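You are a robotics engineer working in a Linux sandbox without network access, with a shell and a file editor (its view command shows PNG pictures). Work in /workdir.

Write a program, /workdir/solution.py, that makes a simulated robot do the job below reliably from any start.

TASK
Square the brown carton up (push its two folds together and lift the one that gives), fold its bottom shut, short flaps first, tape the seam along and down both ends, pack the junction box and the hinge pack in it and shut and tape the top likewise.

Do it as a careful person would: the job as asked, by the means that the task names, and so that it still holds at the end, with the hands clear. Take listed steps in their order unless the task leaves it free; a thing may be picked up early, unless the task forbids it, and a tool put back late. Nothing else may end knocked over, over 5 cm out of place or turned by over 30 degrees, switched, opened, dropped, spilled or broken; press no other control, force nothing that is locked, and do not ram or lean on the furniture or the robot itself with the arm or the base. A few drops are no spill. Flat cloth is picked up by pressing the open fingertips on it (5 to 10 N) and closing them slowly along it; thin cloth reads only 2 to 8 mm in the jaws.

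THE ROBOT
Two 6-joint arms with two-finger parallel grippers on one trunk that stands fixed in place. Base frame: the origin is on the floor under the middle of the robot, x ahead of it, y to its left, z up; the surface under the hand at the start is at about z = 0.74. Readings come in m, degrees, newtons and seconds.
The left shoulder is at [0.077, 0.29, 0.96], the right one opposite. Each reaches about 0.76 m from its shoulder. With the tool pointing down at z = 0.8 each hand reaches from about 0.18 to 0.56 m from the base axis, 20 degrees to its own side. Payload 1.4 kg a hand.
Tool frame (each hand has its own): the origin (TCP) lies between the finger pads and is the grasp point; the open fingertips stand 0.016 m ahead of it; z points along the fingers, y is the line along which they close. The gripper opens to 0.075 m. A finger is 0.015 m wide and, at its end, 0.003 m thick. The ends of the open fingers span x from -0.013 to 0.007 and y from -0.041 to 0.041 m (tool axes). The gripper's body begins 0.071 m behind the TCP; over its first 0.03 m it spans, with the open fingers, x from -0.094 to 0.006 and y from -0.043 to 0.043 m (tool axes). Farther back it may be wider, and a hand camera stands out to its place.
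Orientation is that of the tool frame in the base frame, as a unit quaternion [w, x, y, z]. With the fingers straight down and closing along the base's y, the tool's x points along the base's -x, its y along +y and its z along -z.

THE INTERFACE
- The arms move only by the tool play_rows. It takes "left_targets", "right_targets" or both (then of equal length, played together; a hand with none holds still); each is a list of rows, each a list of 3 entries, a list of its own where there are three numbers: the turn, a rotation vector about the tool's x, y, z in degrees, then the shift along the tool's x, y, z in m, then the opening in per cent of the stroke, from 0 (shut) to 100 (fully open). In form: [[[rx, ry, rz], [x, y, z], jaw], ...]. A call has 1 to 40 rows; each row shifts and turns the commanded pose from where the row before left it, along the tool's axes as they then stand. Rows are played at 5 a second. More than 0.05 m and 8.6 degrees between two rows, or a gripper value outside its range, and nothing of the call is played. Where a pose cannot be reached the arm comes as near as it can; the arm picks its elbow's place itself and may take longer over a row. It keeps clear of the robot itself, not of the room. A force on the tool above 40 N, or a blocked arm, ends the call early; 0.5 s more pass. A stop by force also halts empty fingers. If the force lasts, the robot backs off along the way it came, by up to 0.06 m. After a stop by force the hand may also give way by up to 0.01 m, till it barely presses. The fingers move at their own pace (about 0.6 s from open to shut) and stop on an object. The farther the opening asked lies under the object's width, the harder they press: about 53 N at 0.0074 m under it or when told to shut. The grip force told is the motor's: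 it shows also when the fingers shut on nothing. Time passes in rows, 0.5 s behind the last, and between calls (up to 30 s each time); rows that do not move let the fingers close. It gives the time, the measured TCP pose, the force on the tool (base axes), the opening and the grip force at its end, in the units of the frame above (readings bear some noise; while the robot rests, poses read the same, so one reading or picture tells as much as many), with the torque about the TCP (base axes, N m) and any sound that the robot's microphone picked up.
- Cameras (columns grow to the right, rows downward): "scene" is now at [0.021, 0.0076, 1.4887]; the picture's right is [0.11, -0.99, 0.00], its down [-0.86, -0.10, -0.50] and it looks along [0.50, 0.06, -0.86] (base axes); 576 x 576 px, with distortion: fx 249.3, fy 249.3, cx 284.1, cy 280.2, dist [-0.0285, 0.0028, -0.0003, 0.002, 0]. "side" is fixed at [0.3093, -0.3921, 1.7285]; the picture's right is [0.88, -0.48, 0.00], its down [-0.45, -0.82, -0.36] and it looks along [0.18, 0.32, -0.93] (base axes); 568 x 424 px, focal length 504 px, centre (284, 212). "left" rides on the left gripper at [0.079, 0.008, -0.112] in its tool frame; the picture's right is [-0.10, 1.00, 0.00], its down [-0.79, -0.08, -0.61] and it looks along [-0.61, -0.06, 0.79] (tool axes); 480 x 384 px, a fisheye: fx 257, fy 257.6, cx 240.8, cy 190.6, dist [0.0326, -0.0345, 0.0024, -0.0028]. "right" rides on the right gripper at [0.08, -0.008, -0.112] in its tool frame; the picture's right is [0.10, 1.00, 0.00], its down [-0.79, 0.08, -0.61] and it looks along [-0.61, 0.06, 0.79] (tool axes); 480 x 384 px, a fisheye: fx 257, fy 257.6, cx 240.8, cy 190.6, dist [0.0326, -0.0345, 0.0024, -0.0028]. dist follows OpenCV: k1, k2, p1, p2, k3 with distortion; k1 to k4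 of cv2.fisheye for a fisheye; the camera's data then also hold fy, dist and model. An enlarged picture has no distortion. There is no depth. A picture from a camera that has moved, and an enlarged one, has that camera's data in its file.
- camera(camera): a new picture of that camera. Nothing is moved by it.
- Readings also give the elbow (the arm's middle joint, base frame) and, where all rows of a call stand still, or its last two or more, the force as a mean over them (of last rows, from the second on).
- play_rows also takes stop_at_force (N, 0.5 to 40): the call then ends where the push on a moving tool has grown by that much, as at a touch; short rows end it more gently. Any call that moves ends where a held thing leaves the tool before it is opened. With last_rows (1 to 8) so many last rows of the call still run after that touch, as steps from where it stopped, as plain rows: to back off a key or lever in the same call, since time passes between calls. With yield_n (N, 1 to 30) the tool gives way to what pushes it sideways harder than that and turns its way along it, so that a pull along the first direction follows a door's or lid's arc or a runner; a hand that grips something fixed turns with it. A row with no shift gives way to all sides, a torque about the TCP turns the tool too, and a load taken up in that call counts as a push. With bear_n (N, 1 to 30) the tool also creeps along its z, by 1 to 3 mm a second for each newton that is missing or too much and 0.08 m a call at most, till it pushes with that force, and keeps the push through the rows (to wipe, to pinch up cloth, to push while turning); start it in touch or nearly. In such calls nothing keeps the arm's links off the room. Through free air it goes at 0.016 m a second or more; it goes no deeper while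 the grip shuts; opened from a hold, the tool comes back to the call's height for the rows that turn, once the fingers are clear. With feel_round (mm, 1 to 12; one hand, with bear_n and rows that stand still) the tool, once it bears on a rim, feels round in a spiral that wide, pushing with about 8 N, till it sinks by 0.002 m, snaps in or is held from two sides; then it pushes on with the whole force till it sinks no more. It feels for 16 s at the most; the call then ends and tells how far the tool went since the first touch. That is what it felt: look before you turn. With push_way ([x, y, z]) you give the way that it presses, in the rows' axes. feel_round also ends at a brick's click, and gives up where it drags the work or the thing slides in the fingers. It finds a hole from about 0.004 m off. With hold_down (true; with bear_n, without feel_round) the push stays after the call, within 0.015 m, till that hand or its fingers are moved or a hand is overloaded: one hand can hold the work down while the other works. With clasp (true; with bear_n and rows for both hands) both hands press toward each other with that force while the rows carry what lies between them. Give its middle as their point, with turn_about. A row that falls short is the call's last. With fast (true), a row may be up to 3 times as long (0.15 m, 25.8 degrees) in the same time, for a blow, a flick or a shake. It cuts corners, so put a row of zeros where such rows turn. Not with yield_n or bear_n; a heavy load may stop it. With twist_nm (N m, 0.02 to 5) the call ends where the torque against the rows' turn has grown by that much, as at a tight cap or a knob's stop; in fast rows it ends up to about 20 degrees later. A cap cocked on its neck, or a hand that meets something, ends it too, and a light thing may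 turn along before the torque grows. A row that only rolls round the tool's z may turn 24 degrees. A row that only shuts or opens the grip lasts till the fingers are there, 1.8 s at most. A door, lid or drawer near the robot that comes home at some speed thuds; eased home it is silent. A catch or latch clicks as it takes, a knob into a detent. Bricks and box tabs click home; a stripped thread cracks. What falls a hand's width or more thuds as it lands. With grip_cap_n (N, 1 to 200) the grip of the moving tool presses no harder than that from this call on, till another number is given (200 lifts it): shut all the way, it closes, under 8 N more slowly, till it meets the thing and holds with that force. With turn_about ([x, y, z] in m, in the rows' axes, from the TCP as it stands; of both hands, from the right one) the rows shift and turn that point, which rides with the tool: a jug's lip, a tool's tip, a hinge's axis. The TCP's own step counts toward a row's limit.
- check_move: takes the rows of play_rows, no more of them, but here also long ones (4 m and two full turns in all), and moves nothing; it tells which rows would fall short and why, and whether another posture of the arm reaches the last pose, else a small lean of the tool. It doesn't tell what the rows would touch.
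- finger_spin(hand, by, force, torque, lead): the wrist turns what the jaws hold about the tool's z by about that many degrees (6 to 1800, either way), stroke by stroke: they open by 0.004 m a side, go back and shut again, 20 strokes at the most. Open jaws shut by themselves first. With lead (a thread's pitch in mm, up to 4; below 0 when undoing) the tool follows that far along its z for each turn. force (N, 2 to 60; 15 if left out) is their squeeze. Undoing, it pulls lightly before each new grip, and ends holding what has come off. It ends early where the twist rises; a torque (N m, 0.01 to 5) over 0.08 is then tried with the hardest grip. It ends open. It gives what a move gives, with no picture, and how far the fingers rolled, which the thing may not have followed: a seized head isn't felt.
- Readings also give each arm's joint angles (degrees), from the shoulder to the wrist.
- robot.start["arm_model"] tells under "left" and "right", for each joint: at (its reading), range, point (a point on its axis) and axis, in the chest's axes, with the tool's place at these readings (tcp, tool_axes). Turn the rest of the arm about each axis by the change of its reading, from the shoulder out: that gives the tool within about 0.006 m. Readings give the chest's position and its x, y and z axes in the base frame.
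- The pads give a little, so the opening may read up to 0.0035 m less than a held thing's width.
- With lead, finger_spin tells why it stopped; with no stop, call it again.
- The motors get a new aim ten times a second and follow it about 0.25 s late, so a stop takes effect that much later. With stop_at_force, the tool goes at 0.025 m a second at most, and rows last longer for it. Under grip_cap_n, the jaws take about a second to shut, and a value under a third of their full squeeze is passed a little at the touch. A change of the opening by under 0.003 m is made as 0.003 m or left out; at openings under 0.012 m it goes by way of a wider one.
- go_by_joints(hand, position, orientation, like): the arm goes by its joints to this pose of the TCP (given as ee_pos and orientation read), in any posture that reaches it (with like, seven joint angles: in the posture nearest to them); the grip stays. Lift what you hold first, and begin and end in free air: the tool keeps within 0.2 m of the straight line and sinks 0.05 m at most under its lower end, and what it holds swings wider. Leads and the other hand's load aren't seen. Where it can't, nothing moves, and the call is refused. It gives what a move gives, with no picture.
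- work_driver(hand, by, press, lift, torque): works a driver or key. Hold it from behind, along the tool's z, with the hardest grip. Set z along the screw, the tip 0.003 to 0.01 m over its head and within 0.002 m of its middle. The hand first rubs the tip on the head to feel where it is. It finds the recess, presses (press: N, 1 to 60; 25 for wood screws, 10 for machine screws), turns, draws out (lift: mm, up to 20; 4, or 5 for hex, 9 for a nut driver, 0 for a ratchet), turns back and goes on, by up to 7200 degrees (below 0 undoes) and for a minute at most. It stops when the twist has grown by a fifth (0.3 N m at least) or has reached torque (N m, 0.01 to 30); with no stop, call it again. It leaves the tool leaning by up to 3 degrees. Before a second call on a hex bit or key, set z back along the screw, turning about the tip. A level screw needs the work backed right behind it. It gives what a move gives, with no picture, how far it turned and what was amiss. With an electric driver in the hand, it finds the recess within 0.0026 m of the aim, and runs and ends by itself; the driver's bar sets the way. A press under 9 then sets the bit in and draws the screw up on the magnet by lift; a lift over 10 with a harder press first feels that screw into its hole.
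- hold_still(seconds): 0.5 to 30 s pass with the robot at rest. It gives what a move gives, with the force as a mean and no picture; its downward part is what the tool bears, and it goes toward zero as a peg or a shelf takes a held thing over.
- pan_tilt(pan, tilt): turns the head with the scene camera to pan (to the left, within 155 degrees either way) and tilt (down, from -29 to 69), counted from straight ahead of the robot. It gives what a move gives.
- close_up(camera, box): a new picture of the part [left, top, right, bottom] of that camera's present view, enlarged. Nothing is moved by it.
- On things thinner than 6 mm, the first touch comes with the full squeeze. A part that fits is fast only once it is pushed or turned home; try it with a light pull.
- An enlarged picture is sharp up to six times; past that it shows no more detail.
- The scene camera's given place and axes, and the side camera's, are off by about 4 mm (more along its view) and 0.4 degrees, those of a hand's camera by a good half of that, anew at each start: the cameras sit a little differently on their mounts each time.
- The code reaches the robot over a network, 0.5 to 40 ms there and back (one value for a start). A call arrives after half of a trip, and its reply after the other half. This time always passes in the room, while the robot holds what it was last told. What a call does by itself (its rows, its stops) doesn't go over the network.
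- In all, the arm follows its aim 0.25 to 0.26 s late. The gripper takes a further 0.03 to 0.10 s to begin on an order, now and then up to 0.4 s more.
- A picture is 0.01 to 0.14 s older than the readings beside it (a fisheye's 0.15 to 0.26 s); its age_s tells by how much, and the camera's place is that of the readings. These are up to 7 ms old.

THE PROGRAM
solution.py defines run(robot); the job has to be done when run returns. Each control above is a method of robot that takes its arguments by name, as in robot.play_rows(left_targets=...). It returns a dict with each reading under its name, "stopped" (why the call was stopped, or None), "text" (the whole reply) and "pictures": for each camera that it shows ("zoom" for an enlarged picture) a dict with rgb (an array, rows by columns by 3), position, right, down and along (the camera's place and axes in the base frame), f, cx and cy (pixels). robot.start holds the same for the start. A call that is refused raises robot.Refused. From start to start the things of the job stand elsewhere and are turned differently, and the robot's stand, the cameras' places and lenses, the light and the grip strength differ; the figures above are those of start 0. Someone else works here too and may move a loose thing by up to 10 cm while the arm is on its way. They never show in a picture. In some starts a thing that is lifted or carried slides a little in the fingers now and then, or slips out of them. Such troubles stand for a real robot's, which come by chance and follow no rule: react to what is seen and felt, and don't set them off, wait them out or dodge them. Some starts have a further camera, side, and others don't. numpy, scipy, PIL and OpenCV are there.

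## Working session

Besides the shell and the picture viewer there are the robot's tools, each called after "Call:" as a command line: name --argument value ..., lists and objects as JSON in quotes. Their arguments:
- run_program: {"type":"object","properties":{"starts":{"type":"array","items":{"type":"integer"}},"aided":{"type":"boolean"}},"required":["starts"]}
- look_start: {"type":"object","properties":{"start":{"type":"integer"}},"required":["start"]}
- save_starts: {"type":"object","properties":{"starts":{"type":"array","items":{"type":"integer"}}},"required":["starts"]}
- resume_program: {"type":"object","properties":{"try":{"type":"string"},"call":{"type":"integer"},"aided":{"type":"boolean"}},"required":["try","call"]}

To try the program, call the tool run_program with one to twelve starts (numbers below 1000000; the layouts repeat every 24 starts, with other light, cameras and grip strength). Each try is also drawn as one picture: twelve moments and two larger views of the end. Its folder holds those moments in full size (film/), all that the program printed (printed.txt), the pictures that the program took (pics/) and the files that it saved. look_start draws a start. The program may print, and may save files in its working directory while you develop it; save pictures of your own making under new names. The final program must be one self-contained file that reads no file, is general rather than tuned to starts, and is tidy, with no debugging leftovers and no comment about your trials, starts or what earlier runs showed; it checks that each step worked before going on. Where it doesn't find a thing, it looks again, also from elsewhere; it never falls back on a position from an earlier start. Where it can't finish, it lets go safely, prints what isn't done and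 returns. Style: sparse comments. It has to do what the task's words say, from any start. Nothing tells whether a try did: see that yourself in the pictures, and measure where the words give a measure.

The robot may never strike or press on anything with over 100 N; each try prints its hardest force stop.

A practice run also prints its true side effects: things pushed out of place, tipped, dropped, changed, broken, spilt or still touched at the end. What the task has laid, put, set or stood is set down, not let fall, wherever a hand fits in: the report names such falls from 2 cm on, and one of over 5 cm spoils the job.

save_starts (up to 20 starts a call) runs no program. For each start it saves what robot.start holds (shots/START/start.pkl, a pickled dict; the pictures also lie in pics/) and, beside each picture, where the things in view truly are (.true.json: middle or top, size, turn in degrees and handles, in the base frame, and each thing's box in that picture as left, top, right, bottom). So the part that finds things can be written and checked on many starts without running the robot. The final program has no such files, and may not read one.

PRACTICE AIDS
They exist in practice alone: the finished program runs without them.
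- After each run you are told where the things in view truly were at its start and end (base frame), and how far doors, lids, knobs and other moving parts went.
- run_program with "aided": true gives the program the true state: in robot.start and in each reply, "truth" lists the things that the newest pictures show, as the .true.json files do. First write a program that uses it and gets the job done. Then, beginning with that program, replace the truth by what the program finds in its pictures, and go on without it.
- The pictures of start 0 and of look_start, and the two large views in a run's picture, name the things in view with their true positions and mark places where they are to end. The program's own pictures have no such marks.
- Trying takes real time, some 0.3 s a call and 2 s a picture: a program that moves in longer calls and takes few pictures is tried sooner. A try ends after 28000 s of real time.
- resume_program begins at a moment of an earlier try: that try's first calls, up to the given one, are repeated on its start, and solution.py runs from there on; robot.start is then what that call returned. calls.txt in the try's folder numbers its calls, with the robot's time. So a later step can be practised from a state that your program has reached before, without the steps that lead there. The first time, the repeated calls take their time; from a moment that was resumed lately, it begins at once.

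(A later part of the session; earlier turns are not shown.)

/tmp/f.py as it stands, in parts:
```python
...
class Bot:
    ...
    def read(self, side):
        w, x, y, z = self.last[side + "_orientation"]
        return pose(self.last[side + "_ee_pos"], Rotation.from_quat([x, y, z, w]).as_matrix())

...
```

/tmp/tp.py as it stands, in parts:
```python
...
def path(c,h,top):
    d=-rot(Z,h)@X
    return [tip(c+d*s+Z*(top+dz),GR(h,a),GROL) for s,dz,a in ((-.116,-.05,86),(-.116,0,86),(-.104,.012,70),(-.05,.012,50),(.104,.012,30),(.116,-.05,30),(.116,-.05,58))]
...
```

Call:
run_program --starts '[168,169,170,171,172,174,175,178,156,157,164,162]'

```text
start 168: the program ran to its end; ended at 1021 s after 611 calls; force stops 0; side effects: none; picture: runs/136_start168/film.png
truly, at the start (base frame, m): brown carton middle [0.459, -0.116, 0.742], turned -97.0 degrees; junction box middle [0.461, 0.146, 0.761], turned 44.0 degrees; brown carton inside top [0.42, -0.111, 0.814], turned -97.0 degrees; hinge pack middle [0.564, 0.109, 0.757], turned 101.0 degrees; brown carton back bottom flap middle [0.361, -0.245, 0.751], turned to 0.0 degrees (shut 90.0, open 0.0); brown carton front bottom flap middle [0.378, -0.106, 0.742], turned to 0.0 degrees (shut 90.0, open 0.0); brown carton back wall middle [0.442, -0.255, 0.751], turned to 178.0 degrees (shut 90.0, open 0.0); brown carton left bottom flap middle [0.386, -0.077, 0.748], turned to 0.0 degrees (shut 90.0, open 0.0); brown carton left wall middle [0.463, -0.086, 0.748], turned to 2.0 degrees (shut 90.0, open 0.0); brown carton back top flap middle [0.522, -0.265, 0.751], turned to 0.0 degrees (shut 90.0, open 0.0); brown carton front top flap middle [0.54, -0.126, 0.742], turned to 0.0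 degrees (shut 90.0, open 0.0); brown carton left top flap middle [0.54, -0.096, 0.748], turned to 0.0 degrees (shut 90.0, open 0.0); red tape gun middle [0.483, -0.47, 0.769], turned -24.0 degrees
truly, at the end (base frame, m): brown carton middle [0.413, -0.008, 0.788], turned 66.0 degrees; junction box middle [0.431, -0.055, 0.768], turned 65.0 degrees; brown carton inside top [0.479, -0.037, 0.748], turned 66.0 degrees; hinge pack middle [0.503, -0.086, 0.764], turned -114.0 degrees; red tape gun middle [0.483, -0.475, 0.769], turned -25.0 degrees
truly, parts that move: brown carton back bottom flap turns from 90 (shut) to 0 (open) degrees: 0 at the start, -35.6 to 90.4 on the way, 90 at the end; brown carton front bottom flap turns from 90 (shut) to 0 (open) degrees: 0 at the start, -1.6 to 90.3 on the way, 90 at the end; brown carton back wall turns from 90 (shut) to 0 (open) degrees: 178 at the start, 45 to 178 on the way, 91.9 at the end; brown carton left bottom flap turns from 90 (shut) to 0 (open) degrees: 0 at the start, 0 to 103.5 on the way, 89.7 at the end; brown carton left wall turns from 90 (shut) to 0 (open) degrees: 2 at the start, 2 to 135 on the way, 88.1 at the end; brown carton back top flap turns from 90 (shut) to 0 (open) degrees: 0 at the start, -14.7 to 90.4 on the way, 90.3 at the end; brown carton front top flap turns from 90 (shut) to 0 (open) degrees: 0 at the start, -3.3 to 90.4 on the way, 90.3 at the end; brown carton left top flap turns from 90 (shut) to 0 (open) degrees: 0 at the start, -2.4 to 105.6 on the way, 90 at the end

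start 169: the program ran to its end; ended at 1025 s after 600 calls; force stops 0; side effects: none; picture: runs/136_start169/film.png
truly, at the start (base frame, m): brown carton middle [0.501, -0.046, 0.734], turned -9.0 degrees; junction box middle [0.414, 0.223, 0.754], turned 120.0 degrees; brown carton inside top [0.495, -0.085, 0.806], turned -9.0 degrees; hinge pack middle [0.539, 0.303, 0.75], turned -166.0 degrees; brown carton left bottom flap middle [0.459, -0.118, 0.741], turned to 0.0 degrees (shut 90.0, open 0.0); brown carton left wall middle [0.471, -0.041, 0.741], turned to 2.0 degrees (shut 90.0, open 0.0); brown carton front bottom flap middle [0.488, -0.126, 0.734], turned to 0.0 degrees (shut 90.0, open 0.0); brown carton left top flap middle [0.484, 0.035, 0.741], turned to 0.0 degrees (shut 90.0, open 0.0); brown carton front top flap middle [0.514, 0.034, 0.734], turned to 0.0 degrees (shut 90.0, open 0.0); brown carton back bottom flap middle [0.626, -0.149, 0.743], turned to 0.0 degrees (shut 90.0, open 0.0); brown carton back wall middle [0.639, -0.069, 0.743], turned to 178.0 degrees (shut 90.0, open 0.0); brown carton back top flap middle [0.652, 0.011, 0.743], turned to 0.0 degrees (shut 90.0, open 0.0); red tape gun middle [0.643, -0.306, 0.762], turned 8.0 degrees
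truly, at the end (base frame, m): brown carton middle [0.437, 0.025, 0.78], turned 71.0 degrees; junction box middle [0.459, -0.018, 0.761], turned -110.0 degrees; brown carton inside top [0.505, 0.001, 0.74], turned 71.0 degrees; hinge pack middle [0.529, -0.039, 0.757], turned -106.0 degrees
truly, parts that move: brown carton left bottom flap turns from 90 (shut) to 0 (open) degrees: 0 at the start, 0 to 96 on the way, 89.7 at the end; brown carton left wall turns from 90 (shut) to 0 (open) degrees: 2 at the start, 2 to 135 on the way, 87.9 at the end; brown carton front bottom flap turns from 90 (shut) to 0 (open) degrees: 0 at the start, -0.7 to 90.4 on the way, 90 at the end; brown carton left top flap turns from 90 (shut) to 0 (open) degrees: 0 at the start, -4.1 to 104.6 on the way, 90 at the end; brown carton front top flap turns from 90 (shut) to 0 (open) degrees: 0 at the start, -4 to 90.4 on the way, 90.3 at the end; brown carton back bottom flap turns from 90 (shut) to 0 (open) degrees: 0 at the start, -29.4 to 90.4 on the way, 90 at the end; brown carton back wall turns from 90 (shut) to 0 (open) degrees: 178 at the start, 45 to 178 on the way, 92.1 at the end; brown carton back top flap turns from 90 (shut) to 0 (open) degrees: 0 at the start, -4.2 to 90.3 on the way, 90.3 at the end

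start 170: the program ran to its end; ended at 1036 s after 605 calls; force stops 0; side effects: none; picture: runs/136_start170/film.png
truly, at the start (base frame, m): brown carton middle [0.451, -0.108, 0.732], turned -91.0 degrees; junction box middle [0.464, 0.092, 0.751], turned -3.0 degrees; brown carton inside top [0.411, -0.108, 0.804], turned -91.0 degrees; hinge pack middle [0.573, 0.054, 0.747], turned 57.0 degrees; brown carton left bottom flap middle [0.374, -0.077, 0.738], turned to 0.0 degrees (shut 90.0, open 0.0); brown carton front bottom flap middle [0.37, -0.107, 0.732], turned to 0.0 degrees (shut 90.0, open 0.0); brown carton back bottom flap middle [0.368, -0.247, 0.741], turned to 0.0 degrees (shut 90.0, open 0.0); brown carton left wall middle [0.451, -0.078, 0.738], turned to 2.0 degrees (shut 90.0, open 0.0); brown carton back wall middle [0.449, -0.248, 0.741], turned to 178.0 degrees (shut 90.0, open 0.0); brown carton left top flap middle [0.529, -0.079, 0.738], turned to 0.0 degrees (shut 90.0, open 0.0); brown carton front top flap middle [0.532, -0.109, 0.732], turned to 0.0 degrees (shut 90.0, open 0.0); brown carton back top flap middle [0.53, -0.249, 0.741], turned to 0.0 degrees (shut 90.0, open 0.0)
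truly, at the end (base frame, m): brown carton middle [0.407, -0.002, 0.778], turned 64.0 degrees; junction box middle [0.426, -0.048, 0.758], turned 67.0 degrees; brown carton inside top [0.472, -0.033, 0.738], turned 64.0 degrees; hinge pack middle [0.49, -0.077, 0.754], turned 68.0 degrees; red tape gun middle [0.423, -0.506, 0.759], turned 11.0 degrees
truly, parts that move: brown carton left bottom flap turns from 90 (shut) to 0 (open) degrees: 0 at the start, 0 to 102.2 on the way, 89.7 at the end; brown carton front bottom flap turns from 90 (shut) to 0 (open) degrees: 0 at the start, -0.2 to 90.3 on the way, 90 at the end; brown carton back bottom flap turns from 90 (shut) to 0 (open) degrees: 0 at the start, -29.9 to 90.4 on the way, 90 at the end; brown carton left wall turns from 90 (shut) to 0 (open) degrees: 2 at the start, 2 to 135 on the way, 87.3 at the end; brown carton back wall turns from 90 (shut) to 0 (open) degrees: 178 at the start, 45 to 178 on the way, 92.7 at the end; brown carton left top flap turns from 90 (shut) to 0 (open) degrees: 0 at the start, -3.1 to 99.2 on the way, 90 at the end; brown carton front top flap turns from 90 (shut) to 0 (open) degrees: 0 at the start, -0.6 to 90.4 on the way, 90.3 at the end; brown carton back top flap turns from 90 (shut) to 0 (open) degrees: 0 at the start, -16.1 to 90.4 on the way, 90.3 at the end

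start 171: the program ran to its end; ended at 1049 s after 613 calls; force stops 0; side effects: none; picture: runs/136_start171/film.png
truly, at the start (base frame, m): brown carton middle [0.521, -0.123, 0.737], turned -80.0 degrees; junction box middle [0.492, 0.115, 0.756], turned 33.0 degrees; brown carton inside top [0.482, -0.13, 0.809], turned -80.0 degrees; hinge pack middle [0.594, 0.157, 0.752], turned -89.0 degrees; brown carton back bottom flap middle [0.466, -0.275, 0.746], turned to 0.0 degrees (shut 90.0, open 0.0); brown carton front bottom flap middle [0.441, -0.137, 0.737], turned to 0.0 degrees (shut 90.0, open 0.0); brown carton left bottom flap middle [0.44, -0.107, 0.743], turned to 0.0 degrees (shut 90.0, open 0.0); brown carton back wall middle [0.546, -0.261, 0.746], turned to 178.0 degrees (shut 90.0, open 0.0); brown carton left wall middle [0.516, -0.093, 0.743], turned to 2.0 degrees (shut 90.0, open 0.0); brown carton left top flap middle [0.592, -0.08, 0.743], turned to 0.0 degrees (shut 90.0, open 0.0); brown carton back top flap middle [0.626, -0.246, 0.746], turned to 0.0 degrees (shut 90.0, open 0.0); brown carton front top flap middle [0.601, -0.109, 0.737], turned to 0.0 degrees (shut 90.0, open 0.0); red tape gun middle [0.562, -0.5, 0.764], turned -12.0 degrees
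truly, at the end (base frame, m): brown carton middle [0.418, -0.03, 0.783], turned 79.0 degrees; junction box middle [0.444, -0.072, 0.763], turned 77.0 degrees; brown carton inside top [0.488, -0.044, 0.743], turned 79.0 degrees; hinge pack middle [0.525, -0.086, 0.759], turned 79.0 degrees
truly, parts that move: brown carton back bottom flap turns from 90 (shut) to 0 (open) degrees: 0 at the start, -39.1 to 90.4 on the way, 90 at the end; brown carton front bottom flap turns from 90 (shut) to 0 (open) degrees: 0 at the start, -0.3 to 90.3 on the way, 90 at the end; brown carton left bottom flap turns from 90 (shut) to 0 (open) degrees: 0 at the start, 0 to 92.5 on the way, 89.7 at the end; brown carton back wall turns from 90 (shut) to 0 (open) degrees: 178 at the start, 45 to 178 on the way, 92.6 at the end; brown carton left wall turns from 90 (shut) to 0 (open) degrees: 2 at the start, 2 to 135 on the way, 87.4 at the end; brown carton left top flap turns from 90 (shut) to 0 (open) degrees: 0 at the start, -2.4 to 99.9 on the way, 90 at the end; brown carton back top flap turns from 90 (shut) to 0 (open) degrees: 0 at the start, -2.4 to 90.4 on the way, 90.3 at the end; brown carton front top flap turns from 90 (shut) to 0 (open) degrees: 0 at the start, -5.1 to 90.4 on the way, 90.3 at the end

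start 172: the program ran to its end; ended at 1018 s after 601 calls; force stops 0; side effects: none; picture: runs/136_start172/film.png
truly, at the start (base frame, m): brown carton middle [0.497, -0.076, 0.748], turned -59.0 degrees; junction box middle [0.411, 0.196, 0.767], turned -165.0 degrees; brown carton inside top [0.463, -0.096, 0.819], turned -59.0 degrees; hinge pack middle [0.579, 0.193, 0.763], turned -120.0 degrees; brown carton left bottom flap middle [0.415, -0.09, 0.754], turned to 0.0 degrees (shut 90.0, open 0.0); brown carton front bottom flap middle [0.427, -0.118, 0.748], turned to 0.0 degrees (shut 90.0, open 0.0); brown carton back bottom flap middle [0.499, -0.238, 0.756], turned to 0.0 degrees (shut 90.0, open 0.0); brown carton left wall middle [0.481, -0.05, 0.754], turned to 2.0 degrees (shut 90.0, open 0.0); brown carton back wall middle [0.569, -0.196, 0.756], turned to 178.0 degrees (shut 90.0, open 0.0); brown carton left top flap middle [0.548, -0.01, 0.754], turned to 0.0 degrees (shut 90.0, open 0.0); brown carton front top flap middle [0.567, -0.034, 0.748], turned to 0.0 degrees (shut 90.0, open 0.0); brown carton back top flap middle [0.638, -0.154, 0.756], turned to 0.0 degrees (shut 90.0, open 0.0); red tape gun middle [0.558, -0.368, 0.775], turned -9.0 degrees
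truly, at the end (base frame, m): brown carton middle [0.407, -0.021, 0.793], turned 78.0 degrees; junction box middle [0.433, -0.065, 0.774], turned -103.0 degrees; brown carton inside top [0.477, -0.036, 0.754], turned 78.0 degrees; hinge pack middle [0.506, -0.073, 0.77], turned 80.0 degrees
truly, parts that move: brown carton left bottom flap turns from 90 (shut) to 0 (open) degrees: 0 at the start, 0 to 101.4 on the way, 89.7 at the end; brown carton front bottom flap turns from 90 (shut) to 0 (open) degrees: 0 at the start, 0 to 90.3 on the way, 90 at the end; brown carton back bottom flap turns from 90 (shut) to 0 (open) degrees: 0 at the start, -41.9 to 90.4 on the way, 90 at the end; brown carton left wall turns from 90 (shut) to 0 (open) degrees: 2 at the start, 2 to 135 on the way, 88 at the end; brown carton back wall turns from 90 (shut) to 0 (open) degrees: 178 at the start, 45 to 178 on the way, 92 at the end; brown carton left top flap turns from 90 (shut) to 0 (open) degrees: 0 at the start, -1.9 to 99.4 on the way, 90 at the end; brown carton front top flap turns from 90 (shut) to 0 (open) degrees: 0 at the start, -5.3 to 90.4 on the way, 90.3 at the end; brown carton back top flap turns from 90 (shut) to 0 (open) degrees: 0 at the start, -1.6 to 90.3 on the way, 90.3 at the end

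start 174: the program ran to its end; ended at 1038 s after 608 calls; force stops 0; side effects: none; picture: runs/136_start174/film.png
truly, at the start (base frame, m): brown carton middle [0.535, -0.227, 0.748], turned -124.0 degrees; junction box middle [0.564, -0.003, 0.767], turned -119.0 degrees; brown carton inside top [0.502, -0.206, 0.819], turned -124.0 degrees; hinge pack middle [0.673, -0.049, 0.763], turned -93.0 degrees; brown carton back bottom flap middle [0.389, -0.299, 0.756], turned to 0.0 degrees (shut 90.0, open 0.0); brown carton right bottom flap middle [0.376, -0.326, 0.75], turned to -0.0 degrees (shut 90.0, open 0.0); brown carton back wall middle [0.457, -0.344, 0.756], turned to 178.0 degrees (shut 90.0, open 0.0); brown carton front bottom flap middle [0.467, -0.183, 0.748], turned to 0.0 degrees (shut 90.0, open 0.0); brown carton left bottom flap middle [0.487, -0.16, 0.754], turned to 0.0 degrees (shut 90.0, open 0.0); brown carton back top flap middle [0.525, -0.389, 0.756], turned to 0.0 degrees (shut 90.0, open 0.0); brown carton left wall middle [0.551, -0.202, 0.754], turned to 2.0 degrees (shut 90.0, open 0.0); brown carton front top flap middle [0.602, -0.272, 0.748], turned to 0.0 degrees (shut 90.0, open 0.0); brown carton left top flap middle [0.616, -0.245, 0.754], turned to 0.0 degrees (shut 90.0, open 0.0); red tape gun middle [0.457, -0.625, 0.775], turned -14.0 degrees
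truly, at the end (base frame, m): brown carton middle [0.416, 0.012, 0.793], turned 70.0 degrees; junction box middle [0.44, -0.019, 0.773], turned 66.0 degrees; brown carton inside top [0.483, -0.012, 0.754], turned 70.0 degrees; hinge pack middle [0.513, -0.046, 0.77], turned 73.0 degrees
truly, parts that move: brown carton back bottom flap turns from 90 (shut) to 0 (open) degrees: 0 at the start, -41.3 to 90.4 on the way, 90 at the end; brown carton right bottom flap turns from 90 (shut) to 0 (open) degrees: -0 at the start, -0.1 to 152.1 on the way, 89.7 at the end; brown carton back wall turns from 90 (shut) to 0 (open) degrees: 178 at the start, 45 to 178 on the way, 92.6 at the end; brown carton front bottom flap turns from 90 (shut) to 0 (open) degrees: 0 at the start, -0.9 to 90.3 on the way, 90 at the end; brown carton left bottom flap turns from 90 (shut) to 0 (open) degrees: 0 at the start, 0 to 100.5 on the way, 89.7 at the end; brown carton back top flap turns from 90 (shut) to 0 (open) degrees: 0 at the start, -1.5 to 90.4 on the way, 90.3 at the end; brown carton left wall turns from 90 (shut) to 0 (open) degrees: 2 at the start, 2 to 135 on the way, 87.4 at the end; brown carton front top flap turns from 90 (shut) to 0 (open) degrees: 0 at the start, -7 to 90.4 on the way, 90.3 at the end

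start 175: the program ran to its end; ended at 1112 s after 633 calls; force stops 0; side effects: none; picture: runs/136_start175/film.png
truly, at the start (base frame, m): junction box middle [0.502, -0.074, 0.763], turned 105.0 degrees; brown carton inside top [0.494, -0.283, 0.815], turned -92.0 degrees; hinge pack middle [0.654, -0.031, 0.759], turned 84.0 degrees; brown carton left bottom flap middle [0.457, -0.252, 0.75], turned to 0.0 degrees (shut 90.0, open 0.0); brown carton front bottom flap middle [0.452, -0.282, 0.743], turned to 0.0 degrees (shut 90.0, open 0.0); brown carton back bottom flap middle [0.447, -0.422, 0.752], turned to 0.0 degrees (shut 90.0, open 0.0); brown carton left wall middle [0.535, -0.255, 0.75], turned to 2.0 degrees (shut 90.0, open 0.0); brown carton back wall middle [0.528, -0.425, 0.752], turned to 178.0 degrees (shut 90.0, open 0.0); brown carton left top flap middle [0.612, -0.258, 0.75], turned to 0.0 degrees (shut 90.0, open 0.0); brown carton front top flap middle [0.615, -0.288, 0.743], turned to 0.0 degrees (shut 90.0, open 0.0); brown carton back top flap middle [0.609, -0.428, 0.752], turned to 0.0 degrees (shut 90.0, open 0.0)
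truly, at the end (base frame, m): brown carton middle [0.47, -0.042, 0.789], turned 66.0 degrees; junction box middle [0.49, -0.071, 0.769], turned -114.0 degrees; brown carton inside top [0.536, -0.071, 0.749], turned 66.0 degrees; hinge pack middle [0.559, -0.103, 0.765], turned -114.0 degrees
truly, parts that move: brown carton left bottom flap turns from 90 (shut) to 0 (open) degrees: 0 at the start, 0 to 97.1 on the way, 89.7 at the end; brown carton front bottom flap turns from 90 (shut) to 0 (open) degrees: 0 at the start, -0.9 to 90.3 on the way, 90 at the end; brown carton back bottom flap turns from 90 (shut) to 0 (open) degrees: 0 at the start, -34.4 to 90.3 on the way, 90 at the end; brown carton left wall turns from 90 (shut) to 0 (open) degrees: 2 at the start, 2 to 135 on the way, 89.7 at the end; brown carton back wall turns from 90 (shut) to 0 (open) degrees: 178 at the start, 45 to 178 on the way, 90.3 at the end; brown carton left top flap turns from 90 (shut) to 0 (open) degrees: 0 at the start, -2 to 100.6 on the way, 90 at the end; brown carton front top flap turns from 90 (shut) to 0 (open) degrees: 0 at the start, -6.1 to 90.4 on the way, 90.3 at the end; brown carton back top flap turns from 90 (shut) to 0 (open) degrees: 0 at the start, -2.5 to 90.4 on the way, 90.3 at the end

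start 178: the program ran to its end; ended at 1031 s after 618 calls; force stops 0; side effects: none; picture: runs/136_start178/film.png
truly, at the start (base frame, m): brown carton middle [0.485, -0.015, 0.748], turned -84.0 degrees; junction box middle [0.399, 0.188, 0.767], turned -84.0 degrees; brown carton inside top [0.446, -0.019, 0.819], turned -84.0 degrees; hinge pack middle [0.544, 0.283, 0.763], turned 23.0 degrees; brown carton front bottom flap middle [0.404, -0.023, 0.748], turned to 0.0 degrees (shut 90.0, open 0.0); brown carton back bottom flap middle [0.418, -0.162, 0.757], turned to 0.0 degrees (shut 90.0, open 0.0); brown carton left bottom flap middle [0.405, 0.007, 0.754], turned to 0.0 degrees (shut 90.0, open 0.0); brown carton back wall middle [0.499, -0.154, 0.757], turned to 178.0 degrees (shut 90.0, open 0.0); brown carton left wall middle [0.482, 0.015, 0.754], turned to 2.0 degrees (shut 90.0, open 0.0); brown carton left top flap middle [0.559, 0.023, 0.754], turned to 0.0 degrees (shut 90.0, open 0.0); brown carton front top flap middle [0.566, -0.006, 0.748], turned to 0.0 degrees (shut 90.0, open 0.0); brown carton back top flap middle [0.58, -0.146, 0.757], turned to 0.0 degrees (shut 90.0, open 0.0); red tape gun middle [0.555, -0.399, 0.775], turned 6.0 degrees
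truly, at the end (base frame, m): brown carton middle [0.433, -0.006, 0.793], turned 62.0 degrees; junction box middle [0.448, -0.053, 0.774], turned 60.0 degrees; brown carton inside top [0.496, -0.039, 0.754], turned 62.0 degrees; hinge pack middle [0.515, -0.085, 0.77], turned 64.0 degrees
truly, parts that move: brown carton front bottom flap turns from 90 (shut) to 0 (open) degrees: 0 at the start, -0.9 to 90.4 on the way, 90 at the end; brown carton back bottom flap turns from 90 (shut) to 0 (open) degrees: 0 at the start, -37.2 to 90.4 on the way, 90 at the end; brown carton left bottom flap turns from 90 (shut) to 0 (open) degrees: 0 at the start, 0 to 98.7 on the way, 89.7 at the end; brown carton back wall turns from 90 (shut) to 0 (open) degrees: 178 at the start, 45 to 178 on the way, 91.1 at the end; brown carton left wall turns from 90 (shut) to 0 (open) degrees: 2 at the start, 2 to 135 on the way, 88.9 at the end; brown carton left top flap turns from 90 (shut) to 0 (open) degrees: 0 at the start, -2.1 to 97.7 on the way, 90 at the end; brown carton front top flap turns from 90 (shut) to 0 (open) degrees: 0 at the start, -5.2 to 90.4 on the way, 90.3 at the end; brown carton back top flap turns from 90 (shut) to 0 (open) degrees: 0 at the start, -1.4 to 90.4 on the way, 90.3 at the end

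start 156: the program ran to its end; ended at 1078 s after 626 calls; force stops 0; side effects: none; picture: runs/136_start156/film.png
truly, at the start (base frame, m): junction box middle [0.508, 0.024, 0.767], turned -85.0 degrees; brown carton inside top [0.506, -0.158, 0.819], turned -120.0 degrees; hinge pack middle [0.652, 0.101, 0.763], turned 86.0 degrees; brown carton back bottom flap middle [0.4, -0.259, 0.756], turned to 0.0 degrees (shut 90.0, open 0.0); brown carton right bottom flap middle [0.389, -0.287, 0.75], turned to -0.0 degrees (shut 90.0, open 0.0); brown carton back wall middle [0.471, -0.299, 0.756], turned to 178.0 degrees (shut 90.0, open 0.0); brown carton front bottom flap middle [0.47, -0.137, 0.748], turned to 0.0 degrees (shut 90.0, open 0.0); brown carton left bottom flap middle [0.488, -0.113, 0.754], turned to 0.0 degrees (shut 90.0, open 0.0); brown carton back top flap middle [0.542, -0.339, 0.756], turned to 0.0 degrees (shut 90.0, open 0.0); brown carton left wall middle [0.555, -0.151, 0.754], turned to 2.0 degrees (shut 90.0, open 0.0); brown carton front top flap middle [0.611, -0.218, 0.748], turned to 0.0 degrees (shut 90.0, open 0.0); brown carton left top flap middle [0.623, -0.189, 0.754], turned to 0.0 degrees (shut 90.0, open 0.0); red tape gun middle [0.511, -0.5, 0.775], turned 1.0 degrees
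truly, at the end (base frame, m): brown carton middle [0.4, -0.03, 0.793], turned 83.0 degrees; junction box middle [0.43, -0.07, 0.774], turned 82.0 degrees; brown carton inside top [0.472, -0.038, 0.754], turned 83.0 degrees; hinge pack middle [0.504, -0.074, 0.77], turned -93.0 degrees
truly, parts that move: brown carton back bottom flap turns from 90 (shut) to 0 (open) degrees: 0 at the start, -38.6 to 90.4 on the way, 90 at the end; brown carton right bottom flap turns from 90 (shut) to 0 (open) degrees: -0 at the start, -0.1 to 152.1 on the way, 89.7 at the end; brown carton back wall turns from 90 (shut) to 0 (open) degrees: 178 at the start, 45 to 178 on the way, 91.6 at the end; brown carton front bottom flap turns from 90 (shut) to 0 (open) degrees: 0 at the start, -0.6 to 90.3 on the way, 90 at the end; brown carton left bottom flap turns from 90 (shut) to 0 (open) degrees: 0 at the start, 0 to 101.2 on the way, 89.7 at the end; brown carton back top flap turns from 90 (shut) to 0 (open) degrees: 0 at the start, -3.2 to 90.3 on the way, 90.3 at the end; brown carton left wall turns from 90 (shut) to 0 (open) degrees: 2 at the start, 2 to 135 on the way, 88.4 at the end; brown carton front top flap turns from 90 (shut) to 0 (open) degrees: 0 at the start, -5.8 to 90.4 on the way, 90.3 at the end

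start 157: the program ran to its end; ended at 1046 s after 610 calls; force stops 0; side effects: none; picture: runs/136_start157/film.png
truly, at the start (base frame, m): brown carton middle [0.513, -0.072, 0.747], turned -68.0 degrees; junction box middle [0.408, 0.182, 0.766], turned -131.0 degrees; brown carton inside top [0.476, -0.087, 0.819], turned -68.0 degrees; hinge pack middle [0.588, 0.184, 0.762], turned -113.0 degrees; brown carton left bottom flap middle [0.43, -0.073, 0.753], turned to 0.0 degrees (shut 90.0, open 0.0); brown carton front bottom flap middle [0.437, -0.102, 0.747], turned to 0.0 degrees (shut 90.0, open 0.0); brown carton back bottom flap middle [0.489, -0.232, 0.756], turned to 0.0 degrees (shut 90.0, open 0.0); brown carton left wall middle [0.502, -0.044, 0.753], turned to 2.0 degrees (shut 90.0, open 0.0); brown carton back wall middle [0.565, -0.202, 0.756], turned to 178.0 degrees (shut 90.0, open 0.0); brown carton left top flap middle [0.573, -0.015, 0.753], turned to 0.0 degrees (shut 90.0, open 0.0); brown carton front top flap middle [0.588, -0.041, 0.747], turned to 0.0 degrees (shut 90.0, open 0.0); brown carton back top flap middle [0.64, -0.171, 0.756], turned to 0.0 degrees (shut 90.0, open 0.0); red tape gun middle [0.524, -0.426, 0.774], turned -8.0 degrees
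truly, at the end (base frame, m): brown carton middle [0.396, -0.016, 0.793], turned 76.0 degrees; junction box middle [0.422, -0.053, 0.773], turned -107.0 degrees; brown carton inside top [0.465, -0.034, 0.753], turned 76.0 degrees; hinge pack middle [0.493, -0.076, 0.769], turned 78.0 degrees
truly, parts that move: brown carton left bottom flap turns from 90 (shut) to 0 (open) degrees: 0 at the start, 0 to 107.7 on the way, 89.7 at the end; brown carton front bottom flap turns from 90 (shut) to 0 (open) degrees: 0 at the start, 0 to 90.3 on the way, 90 at the end; brown carton back bottom flap turns from 90 (shut) to 0 (open) degrees: 0 at the start, -40.7 to 90.3 on the way, 90 at the end; brown carton left wall turns from 90 (shut) to 0 (open) degrees: 2 at the start, 2 to 135 on the way, 88.5 at the end; brown carton back wall turns from 90 (shut) to 0 (open) degrees: 178 at the start, 45 to 178 on the way, 91.5 at the end; brown carton left top flap turns from 90 (shut) to 0 (open) degrees: 0 at the start, -2.1 to 99 on the way, 90 at the end; brown carton front top flap turns from 90 (shut) to 0 (open) degrees: 0 at the start, -5.3 to 90.4 on the way, 90.3 at the end; brown carton back top flap turns from 90 (shut) to 0 (open) degrees: 0 at the start, -1.7 to 90.3 on the way, 90.3 at the end

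start 164: the program ran to its end; ended at 1284 s after 716 calls; force stops 0; side effects: tape gun on the floor; picture: runs/136_start164/film.png
truly, at the start (base frame, m): brown carton middle [0.548, -0.132, 0.738], turned -121.0 degrees; junction box middle [0.504, 0.087, 0.758], turned 63.0 degrees; brown carton inside top [0.514, -0.112, 0.81], turned -121.0 degrees; hinge pack middle [0.679, 0.094, 0.754], turned -127.0 degrees; brown carton back bottom flap middle [0.407, -0.211, 0.747], turned to 0.0 degrees (shut 90.0, open 0.0); brown carton right bottom flap middle [0.395, -0.239, 0.741], turned to -0.0 degrees (shut 90.0, open 0.0); brown carton back wall middle [0.477, -0.252, 0.747], turned to 178.0 degrees (shut 90.0, open 0.0); brown carton front bottom flap middle [0.478, -0.091, 0.738], turned to 0.0 degrees (shut 90.0, open 0.0); brown carton left bottom flap middle [0.496, -0.067, 0.745], turned to 0.0 degrees (shut 90.0, open 0.0); brown carton back top flap middle [0.547, -0.294, 0.747], turned to 0.0 degrees (shut 90.0, open 0.0); brown carton left wall middle [0.563, -0.106, 0.745], turned to 2.0 degrees (shut 90.0, open 0.0); brown carton front top flap middle [0.618, -0.173, 0.738], turned to 0.0 degrees (shut 90.0, open 0.0); brown carton left top flap middle [0.63, -0.145, 0.745], turned to 0.0 degrees (shut 90.0, open 0.0); red tape gun middle [0.451, -0.544, 0.766], turned -14.0 degrees
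truly, at the end (base frame, m): brown carton middle [0.401, -0.019, 0.784], turned 72.0 degrees; junction box middle [0.422, -0.064, 0.765], turned -110.0 degrees; brown carton inside top [0.469, -0.041, 0.744], turned 72.0 degrees; hinge pack middle [0.493, -0.094, 0.761], turned -107.0 degrees
truly, parts that move: brown carton back bottom flap turns from 90 (shut) to 0 (open) degrees: 0 at the start, -24.7 to 90.4 on the way, 90 at the end; brown carton right bottom flap turns from 90 (shut) to 0 (open) degrees: -0 at the start, -0.1 to 152.2 on the way, 89.7 at the end; brown carton back wall turns from 90 (shut) to 0 (open) degrees: 178 at the start, 45 to 178 on the way, 91.9 at the end; brown carton front bottom flap turns from 90 (shut) to 0 (open) degrees: 0 at the start, -0.3 to 90.4 on the way, 90 at the end; brown carton left bottom flap turns from 90 (shut) to 0 (open) degrees: 0 at the start, 0 to 105.9 on the way, 89.7 at the end; brown carton back top flap turns from 90 (shut) to 0 (open) degrees: 0 at the start, -13.2 to 90.3 on the way, 90.3 at the end; brown carton left wall turns from 90 (shut) to 0 (open) degrees: 2 at the start, 2 to 135 on the way, 88.1 at the end; brown carton front top flap turns from 90 (shut) to 0 (open) degrees: 0 at the start, -3.5 to 90.4 on the way, 90.3 at the end
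Stopped because the tape gun is not to be seen. Not done: shut and tape the top.

start 162: the program ran to its end; ended at 1000 s after 595 calls; force stops 0; side effects: none; picture: runs/136_start162/film.png
truly, at the start (base frame, m): brown carton middle [0.486, -0.175, 0.737], turned -71.0 degrees; junction box middle [0.468, 0.012, 0.757], turned 3.0 degrees; brown carton inside top [0.449, -0.188, 0.809], turned -71.0 degrees; hinge pack middle [0.617, 0.016, 0.753], turned 113.0 degrees; brown carton front bottom flap middle [0.409, -0.201, 0.737], turned to 0.0 degrees (shut 90.0, open 0.0); brown carton left bottom flap middle [0.403, -0.171, 0.744], turned to 0.0 degrees (shut 90.0, open 0.0); brown carton back bottom flap middle [0.454, -0.333, 0.746], turned to 0.0 degrees (shut 90.0, open 0.0); brown carton left wall middle [0.476, -0.146, 0.744], turned to 2.0 degrees (shut 90.0, open 0.0); brown carton back wall middle [0.531, -0.307, 0.746], turned to 178.0 degrees (shut 90.0, open 0.0); brown carton left top flap middle [0.55, -0.121, 0.744], turned to 0.0 degrees (shut 90.0, open 0.0); brown carton front top flap middle [0.563, -0.148, 0.737], turned to 0.0 degrees (shut 90.0, open 0.0); brown carton back top flap middle [0.608, -0.281, 0.746], turned to 0.0 degrees (shut 90.0, open 0.0); red tape gun middle [0.453, -0.563, 0.765], turned 1.0 degrees
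truly, at the end (base frame, m): brown carton middle [0.397, -0.014, 0.783], turned 67.0 degrees; junction box middle [0.415, -0.06, 0.764], turned 67.0 degrees; brown carton inside top [0.464, -0.042, 0.743], turned 67.0 degrees; hinge pack middle [0.493, -0.081, 0.759], turned -111.0 degrees; red tape gun middle [0.456, -0.578, 0.765], turned 0.0 degrees
truly, parts that move: brown carton front bottom flap turns from 90 (shut) to 0 (open) degrees: 0 at the start, -0.3 to 90.4 on the way, 90 at the end; brown carton left bottom flap turns from 90 (shut) to 0 (open) degrees: 0 at the start, 0 to 100.7 on the way, 89.7 at the end; brown carton back bottom flap turns from 90 (shut) to 0 (open) degrees: 0 at the start, -31.5 to 90.4 on the way, 90 at the end; brown carton left wall turns from 90 (shut) to 0 (open) degrees: 2 at the start, 2 to 135 on the way, 88.4 at the end; brown carton back wall turns from 90 (shut) to 0 (open) degrees: 178 at the start, 45 to 178 on the way, 91.6 at the end; brown carton left top flap turns from 90 (shut) to 0 (open) degrees: 0 at the start, -2.8 to 99.7 on the way, 90 at the end; brown carton front top flap turns from 90 (shut) to 0 (open) degrees: 0 at the start, -3.1 to 90.4 on the way, 90.3 at the end; brown carton back top flap turns from 90 (shut) to 0 (open) degrees: 0 at the start, -9.2 to 90.4 on the way, 90.3 at the end
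```

```bash
cd /workdir && cat > tools/ends.py <<'E'
import sys, glob, re, cv2, numpy as np, os
ims=[]
for d in sorted(glob.glob(f'/workdir/runs/{sys.argv[1]}_start*')):
    z=sorted(glob.glob(d+'/pics/*zoom*.png')+glob.glob(d+'/pics/*zoom*.jpg'),key=lambda f:int(re.match(r'\d+',os.path.basename(f)).group()))
    im=cv2.resize(cv2.imread(z[-1]),(440,440)); cv2.putText(im,d.split('start')[1],(5,25),0,0.8,(0,0,255),2); ims.append(im)
    print(d, open(d+'/printed.txt').read().strip()[:200])
while len(ims)%4: ims.append(ims[0]*0)
cv2.imwrite('/workdir/v/a.png',np.vstack([np.hstack(ims[i:i+4]) for i in range(0,len(ims),4)]))
E
python3 tools/ends.py 136; sed -n 470,716p runs/136_start164/calls.txt | cut -c1-110 | awk '{printf "%s | ", $0} NR%3==0{print ""}' | head -100
```

```text
/workdir/runs/136_start156 
/workdir/runs/136_start157 
/workdir/runs/136_start162 
/workdir/runs/136_start164 Stopped because the tape gun is not to be seen. Not done: shut and tape the top.
/workdir/runs/136_start168 
/workdir/runs/136_start169 
/workdir/runs/136_start170 
/workdir/runs/136_start171 
/workdir/runs/136_start172 
/workdir/runs/136_start174 
/workdir/runs/136_start175 
/workdir/runs/136_start178 
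470 832.9 s close_up | 471 833.3 s close_up | 472 835.0 s play_rows | 
473 835.0 s close_up | 474 835.6 s close_up | 475 836.2 s close_up | 
476 836.8 s close_up | 477 841.6 s play_rows | 478 841.6 s close_up | 
479 846.0 s play_rows | 480 846.0 s close_up | 481 846.6 s close_up | 
482 847.2 s close_up | 483 853.0 s play_rows | 484 856.4 s play_rows | 
485 859.4 s play_rows | 486 860.9 s play_rows | 487 864.5 s play_rows | 
488 864.5 s close_up | 489 869.3 s play_rows | 490 869.4 s camera | 
491 870.8 s play_rows | 492 873.7 s play_rows | 493 874.9 s play_rows | 
494 877.5 s play_rows | 495 878.5 s play_rows | 496 879.8 s play_rows | 
497 881.0 s play_rows | 498 882.3 s play_rows | 499 883.3 s play_rows | 
500 887.5 s play_rows | 501 887.5 s close_up | 502 889.4 s play_rows | 
503 889.4 s close_up | 504 889.8 s close_up | 505 895.4 s play_rows | 
506 895.5 s camera | 507 897.0 s play_rows | 508 900.1 s play_rows | 
509 901.3 s play_rows | 510 905.9 s play_rows | 511 908.9 s play_rows | 
512 911.2 s play_rows | 513 912.4 s play_rows | 514 913.7 s play_rows | 
515 916.1 s play_rows | 516 921.3 s play_rows | 517 921.3 s camera | 
518 927.9 s play_rows | 519 928.0 s close_up | 520 928.4 s close_up | 
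521 929.9 s play_rows | 522 930.0 s close_up | 523 930.4 s close_up | 
524 935.1 s play_rows | 525 935.2 s camera | 526 936.6 s play_rows | 
527 939.1 s play_rows | 528 940.3 s play_rows | 529 944.7 s play_rows | 
530 947.7 s play_rows | 531 950.0 s play_rows | 532 951.2 s play_rows | 
533 952.5 s play_rows | 534 954.9 s play_rows | 535 959.5 s play_rows | 
536 959.5 s camera | 537 966.1 s play_rows | 538 966.2 s close_up | 
539 966.6 s close_up | 540 967.1 s close_up | 541 974.5 s play_rows | 
542 979.2 s play_rows | 543 979.3 s close_up | 544 985.4 s play_rows | 
545 987.0 s play_rows | 546 988.2 s play_rows | 547 989.3 s play_rows | 
548 990.5 s play_rows | 549 991.4 s play_rows | 550 992.5 s play_rows | 
551 993.5 s play_rows | 552 994.5 s play_rows | 553 995.5 s play_rows | 
554 996.6 s play_rows | 555 997.6 s play_rows | 556 1001.1 s hold_still | 
557 1002.7 s play_rows | 558 1004.5 s play_rows | 559 1004.5 s close_up | 
560 1010.2 s play_rows | 561 1011.5 s play_rows | 562 1013.9 s play_rows | 
563 1015.4 s play_rows | 564 1018.8 s play_rows | 565 1019.7 s play_rows | 
566 1020.7 s play_rows | 567 1026.5 s play_rows | 568 1029.2 s play_rows | 
569 1029.2 s close_up | 570 1035.0 s play_rows | 571 1036.5 s play_rows | 
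572 1038.5 s play_rows | 573 1046.0 s play_rows | 574 1048.2 s play_rows | 
575 1049.5 s play_rows | 576 1050.7 s play_rows | 577 1050.7 s close_up | 
578 1053.0 s play_rows | 579 1054.4 s play_rows | 580 1056.2 s play_rows | 
581 1058.6 s play_rows | 582 1060.3 s play_rows | 583 1062.4 s play_rows | 
584 1065.0 s play_rows | 585 1067.2 s play_rows | 586 1068.9 s play_rows | 
587 1068.9 s close_up | 588 1072.5 s play_rows | 589 1074.7 s play_rows | 
590 1076.2 s play_rows | 591 1077.6 s play_rows | 592 1078.7 s play_rows | 
593 1080.9 s play_rows | 594 1083.2 s play_rows | 595 1083.3 s close_up | 
596 1088.8 s play_rows | 597 1088.8 s close_up | 598 1092.0 s play_rows | 
599 1092.0 s camera | 600 1093.8 s play_rows | 601 1097.8 s play_rows | 
602 1098.9 s play_rows | 603 1101.1 s play_rows | 604 1103.0 s play_rows | 
605 1103.1 s camera | 606 1104.3 s play_rows | 607 1105.2 s play_rows | 
608 1108.2 s play_rows | 609 1111.4 s play_rows | 610 1112.4 s play_rows | 
611 1113.5 s play_rows | 612 1113.5 s close_up | 613 1114.5 s play_rows | 
614 1115.9 s play_rows | 615 1115.9 s close_up | 616 1117.5 s play_rows | 
617 1117.5 s close_up | 618 1118.3 s play_rows | 619 1118.3 s close_up | 
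620 1119.3 s play_rows | 621 1119.3 s close_up | 622 1120.3 s play_rows | 
623 1120.3 s close_up | 624 1121.3 s play_rows | 625 1121.3 s close_up | 
626 1122.4 s play_rows | 627 1122.4 s close_up | 628 1123.4 s play_rows | 
629 1123.4 s close_up | 630 1124.4 s play_rows | 631 1124.4 s close_up | 
632 1125.4 s play_rows | 633 1126.8 s play_rows | 634 1127.9 s play_rows | 
635 1129.1 s play_rows | 636 1130.0 s play_rows | 637 1130.9 s play_rows | 
638 1131.6 s play_rows | 639 1132.6 s play_rows | 640 1133.3 s play_rows | 
641 1134.1 s play_rows | 642 1134.8 s play_rows | 643 1135.6 s play_rows | 
644 1136.3 s play_rows | 645 1137.1 s play_rows | 646 1137.8 s play_rows | 
647 1138.6 s play_rows | 648 1139.3 s play_rows | 649 1140.5 s play_rows | 
650 1141.6 s play_rows | 651 1144.9 s play_rows | 652 1146.6 s play_rows | 
653 1147.8 s play_rows | 654 1152.2 s play_rows | 655 1153.4 s play_rows | 
656 1155.0 s play_rows | 657 1157.7 s play_rows | 658 1161.0 s play_rows | 
659 1161.0 s close_up | 660 1166.0 s play_rows | 661 1171.0 s play_rows | 
662 1171.0 s close_up | 663 1175.6 s play_rows | 664 1178.7 s play_rows | 
665 1178.7 s close_up | 666 1187.0 s play_rows | 667 1193.0 s play_rows | 
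668 1193.0 s close_up | 669 1201.1 s play_rows | 670 1202.9 s play_rows | 
671 1205.9 s play_rows | 672 1207.7 s play_rows | 673 1207.7 s close_up | 
674 1211.5 s play_rows | 675 1214.4 s play_rows | 676 1214.5 s close_up | 
677 1214.8 s close_up | 678 1217.3 s play_rows | 679 1219.3 s play_rows | 
680 1221.4 s play_rows | 681 1224.0 s play_rows | 682 1224.0 s close_up | 
683 1229.6 s play_rows | 684 1229.7 s close_up | 685 1232.9 s play_rows | 
686 1232.9 s camera | 687 1234.7 s play_rows | 688 1238.5 s play_rows | 
689 1239.6 s play_rows | 690 1241.8 s play_rows | 691 1243.8 s play_rows | 
692 1243.9 s camera | 693 1245.1 s play_rows | 694 1246.0 s play_rows | 
695 1249.3 s play_rows | 696 1250.1 s go_by_joints | 697 1250.8 s go_by_joints | 
698 1251.6 s play_rows | 699 1253.1 s play_rows | 700 1253.9 s play_rows | 
701 1255.4 s play_rows | 702 1258.7 s play_rows | 703 1258.8 s close_up | 
704 1262.7 s play_rows | 705 1262.8 s close_up | 706 1265.9 s play_rows | 
707 1266.0 s close_up | 708 1268.6 s close_up | 709 1271.3 s close_up | 
710 1271.7 s close_up | 711 1272.7 s play_rows | 712 1274.3 s play_rows | 
713 1275.2 s play_rows | 714 1276.8 s play_rows | 715 1280.8 s play_rows | 
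716 1284.5 s play_rows | 
```

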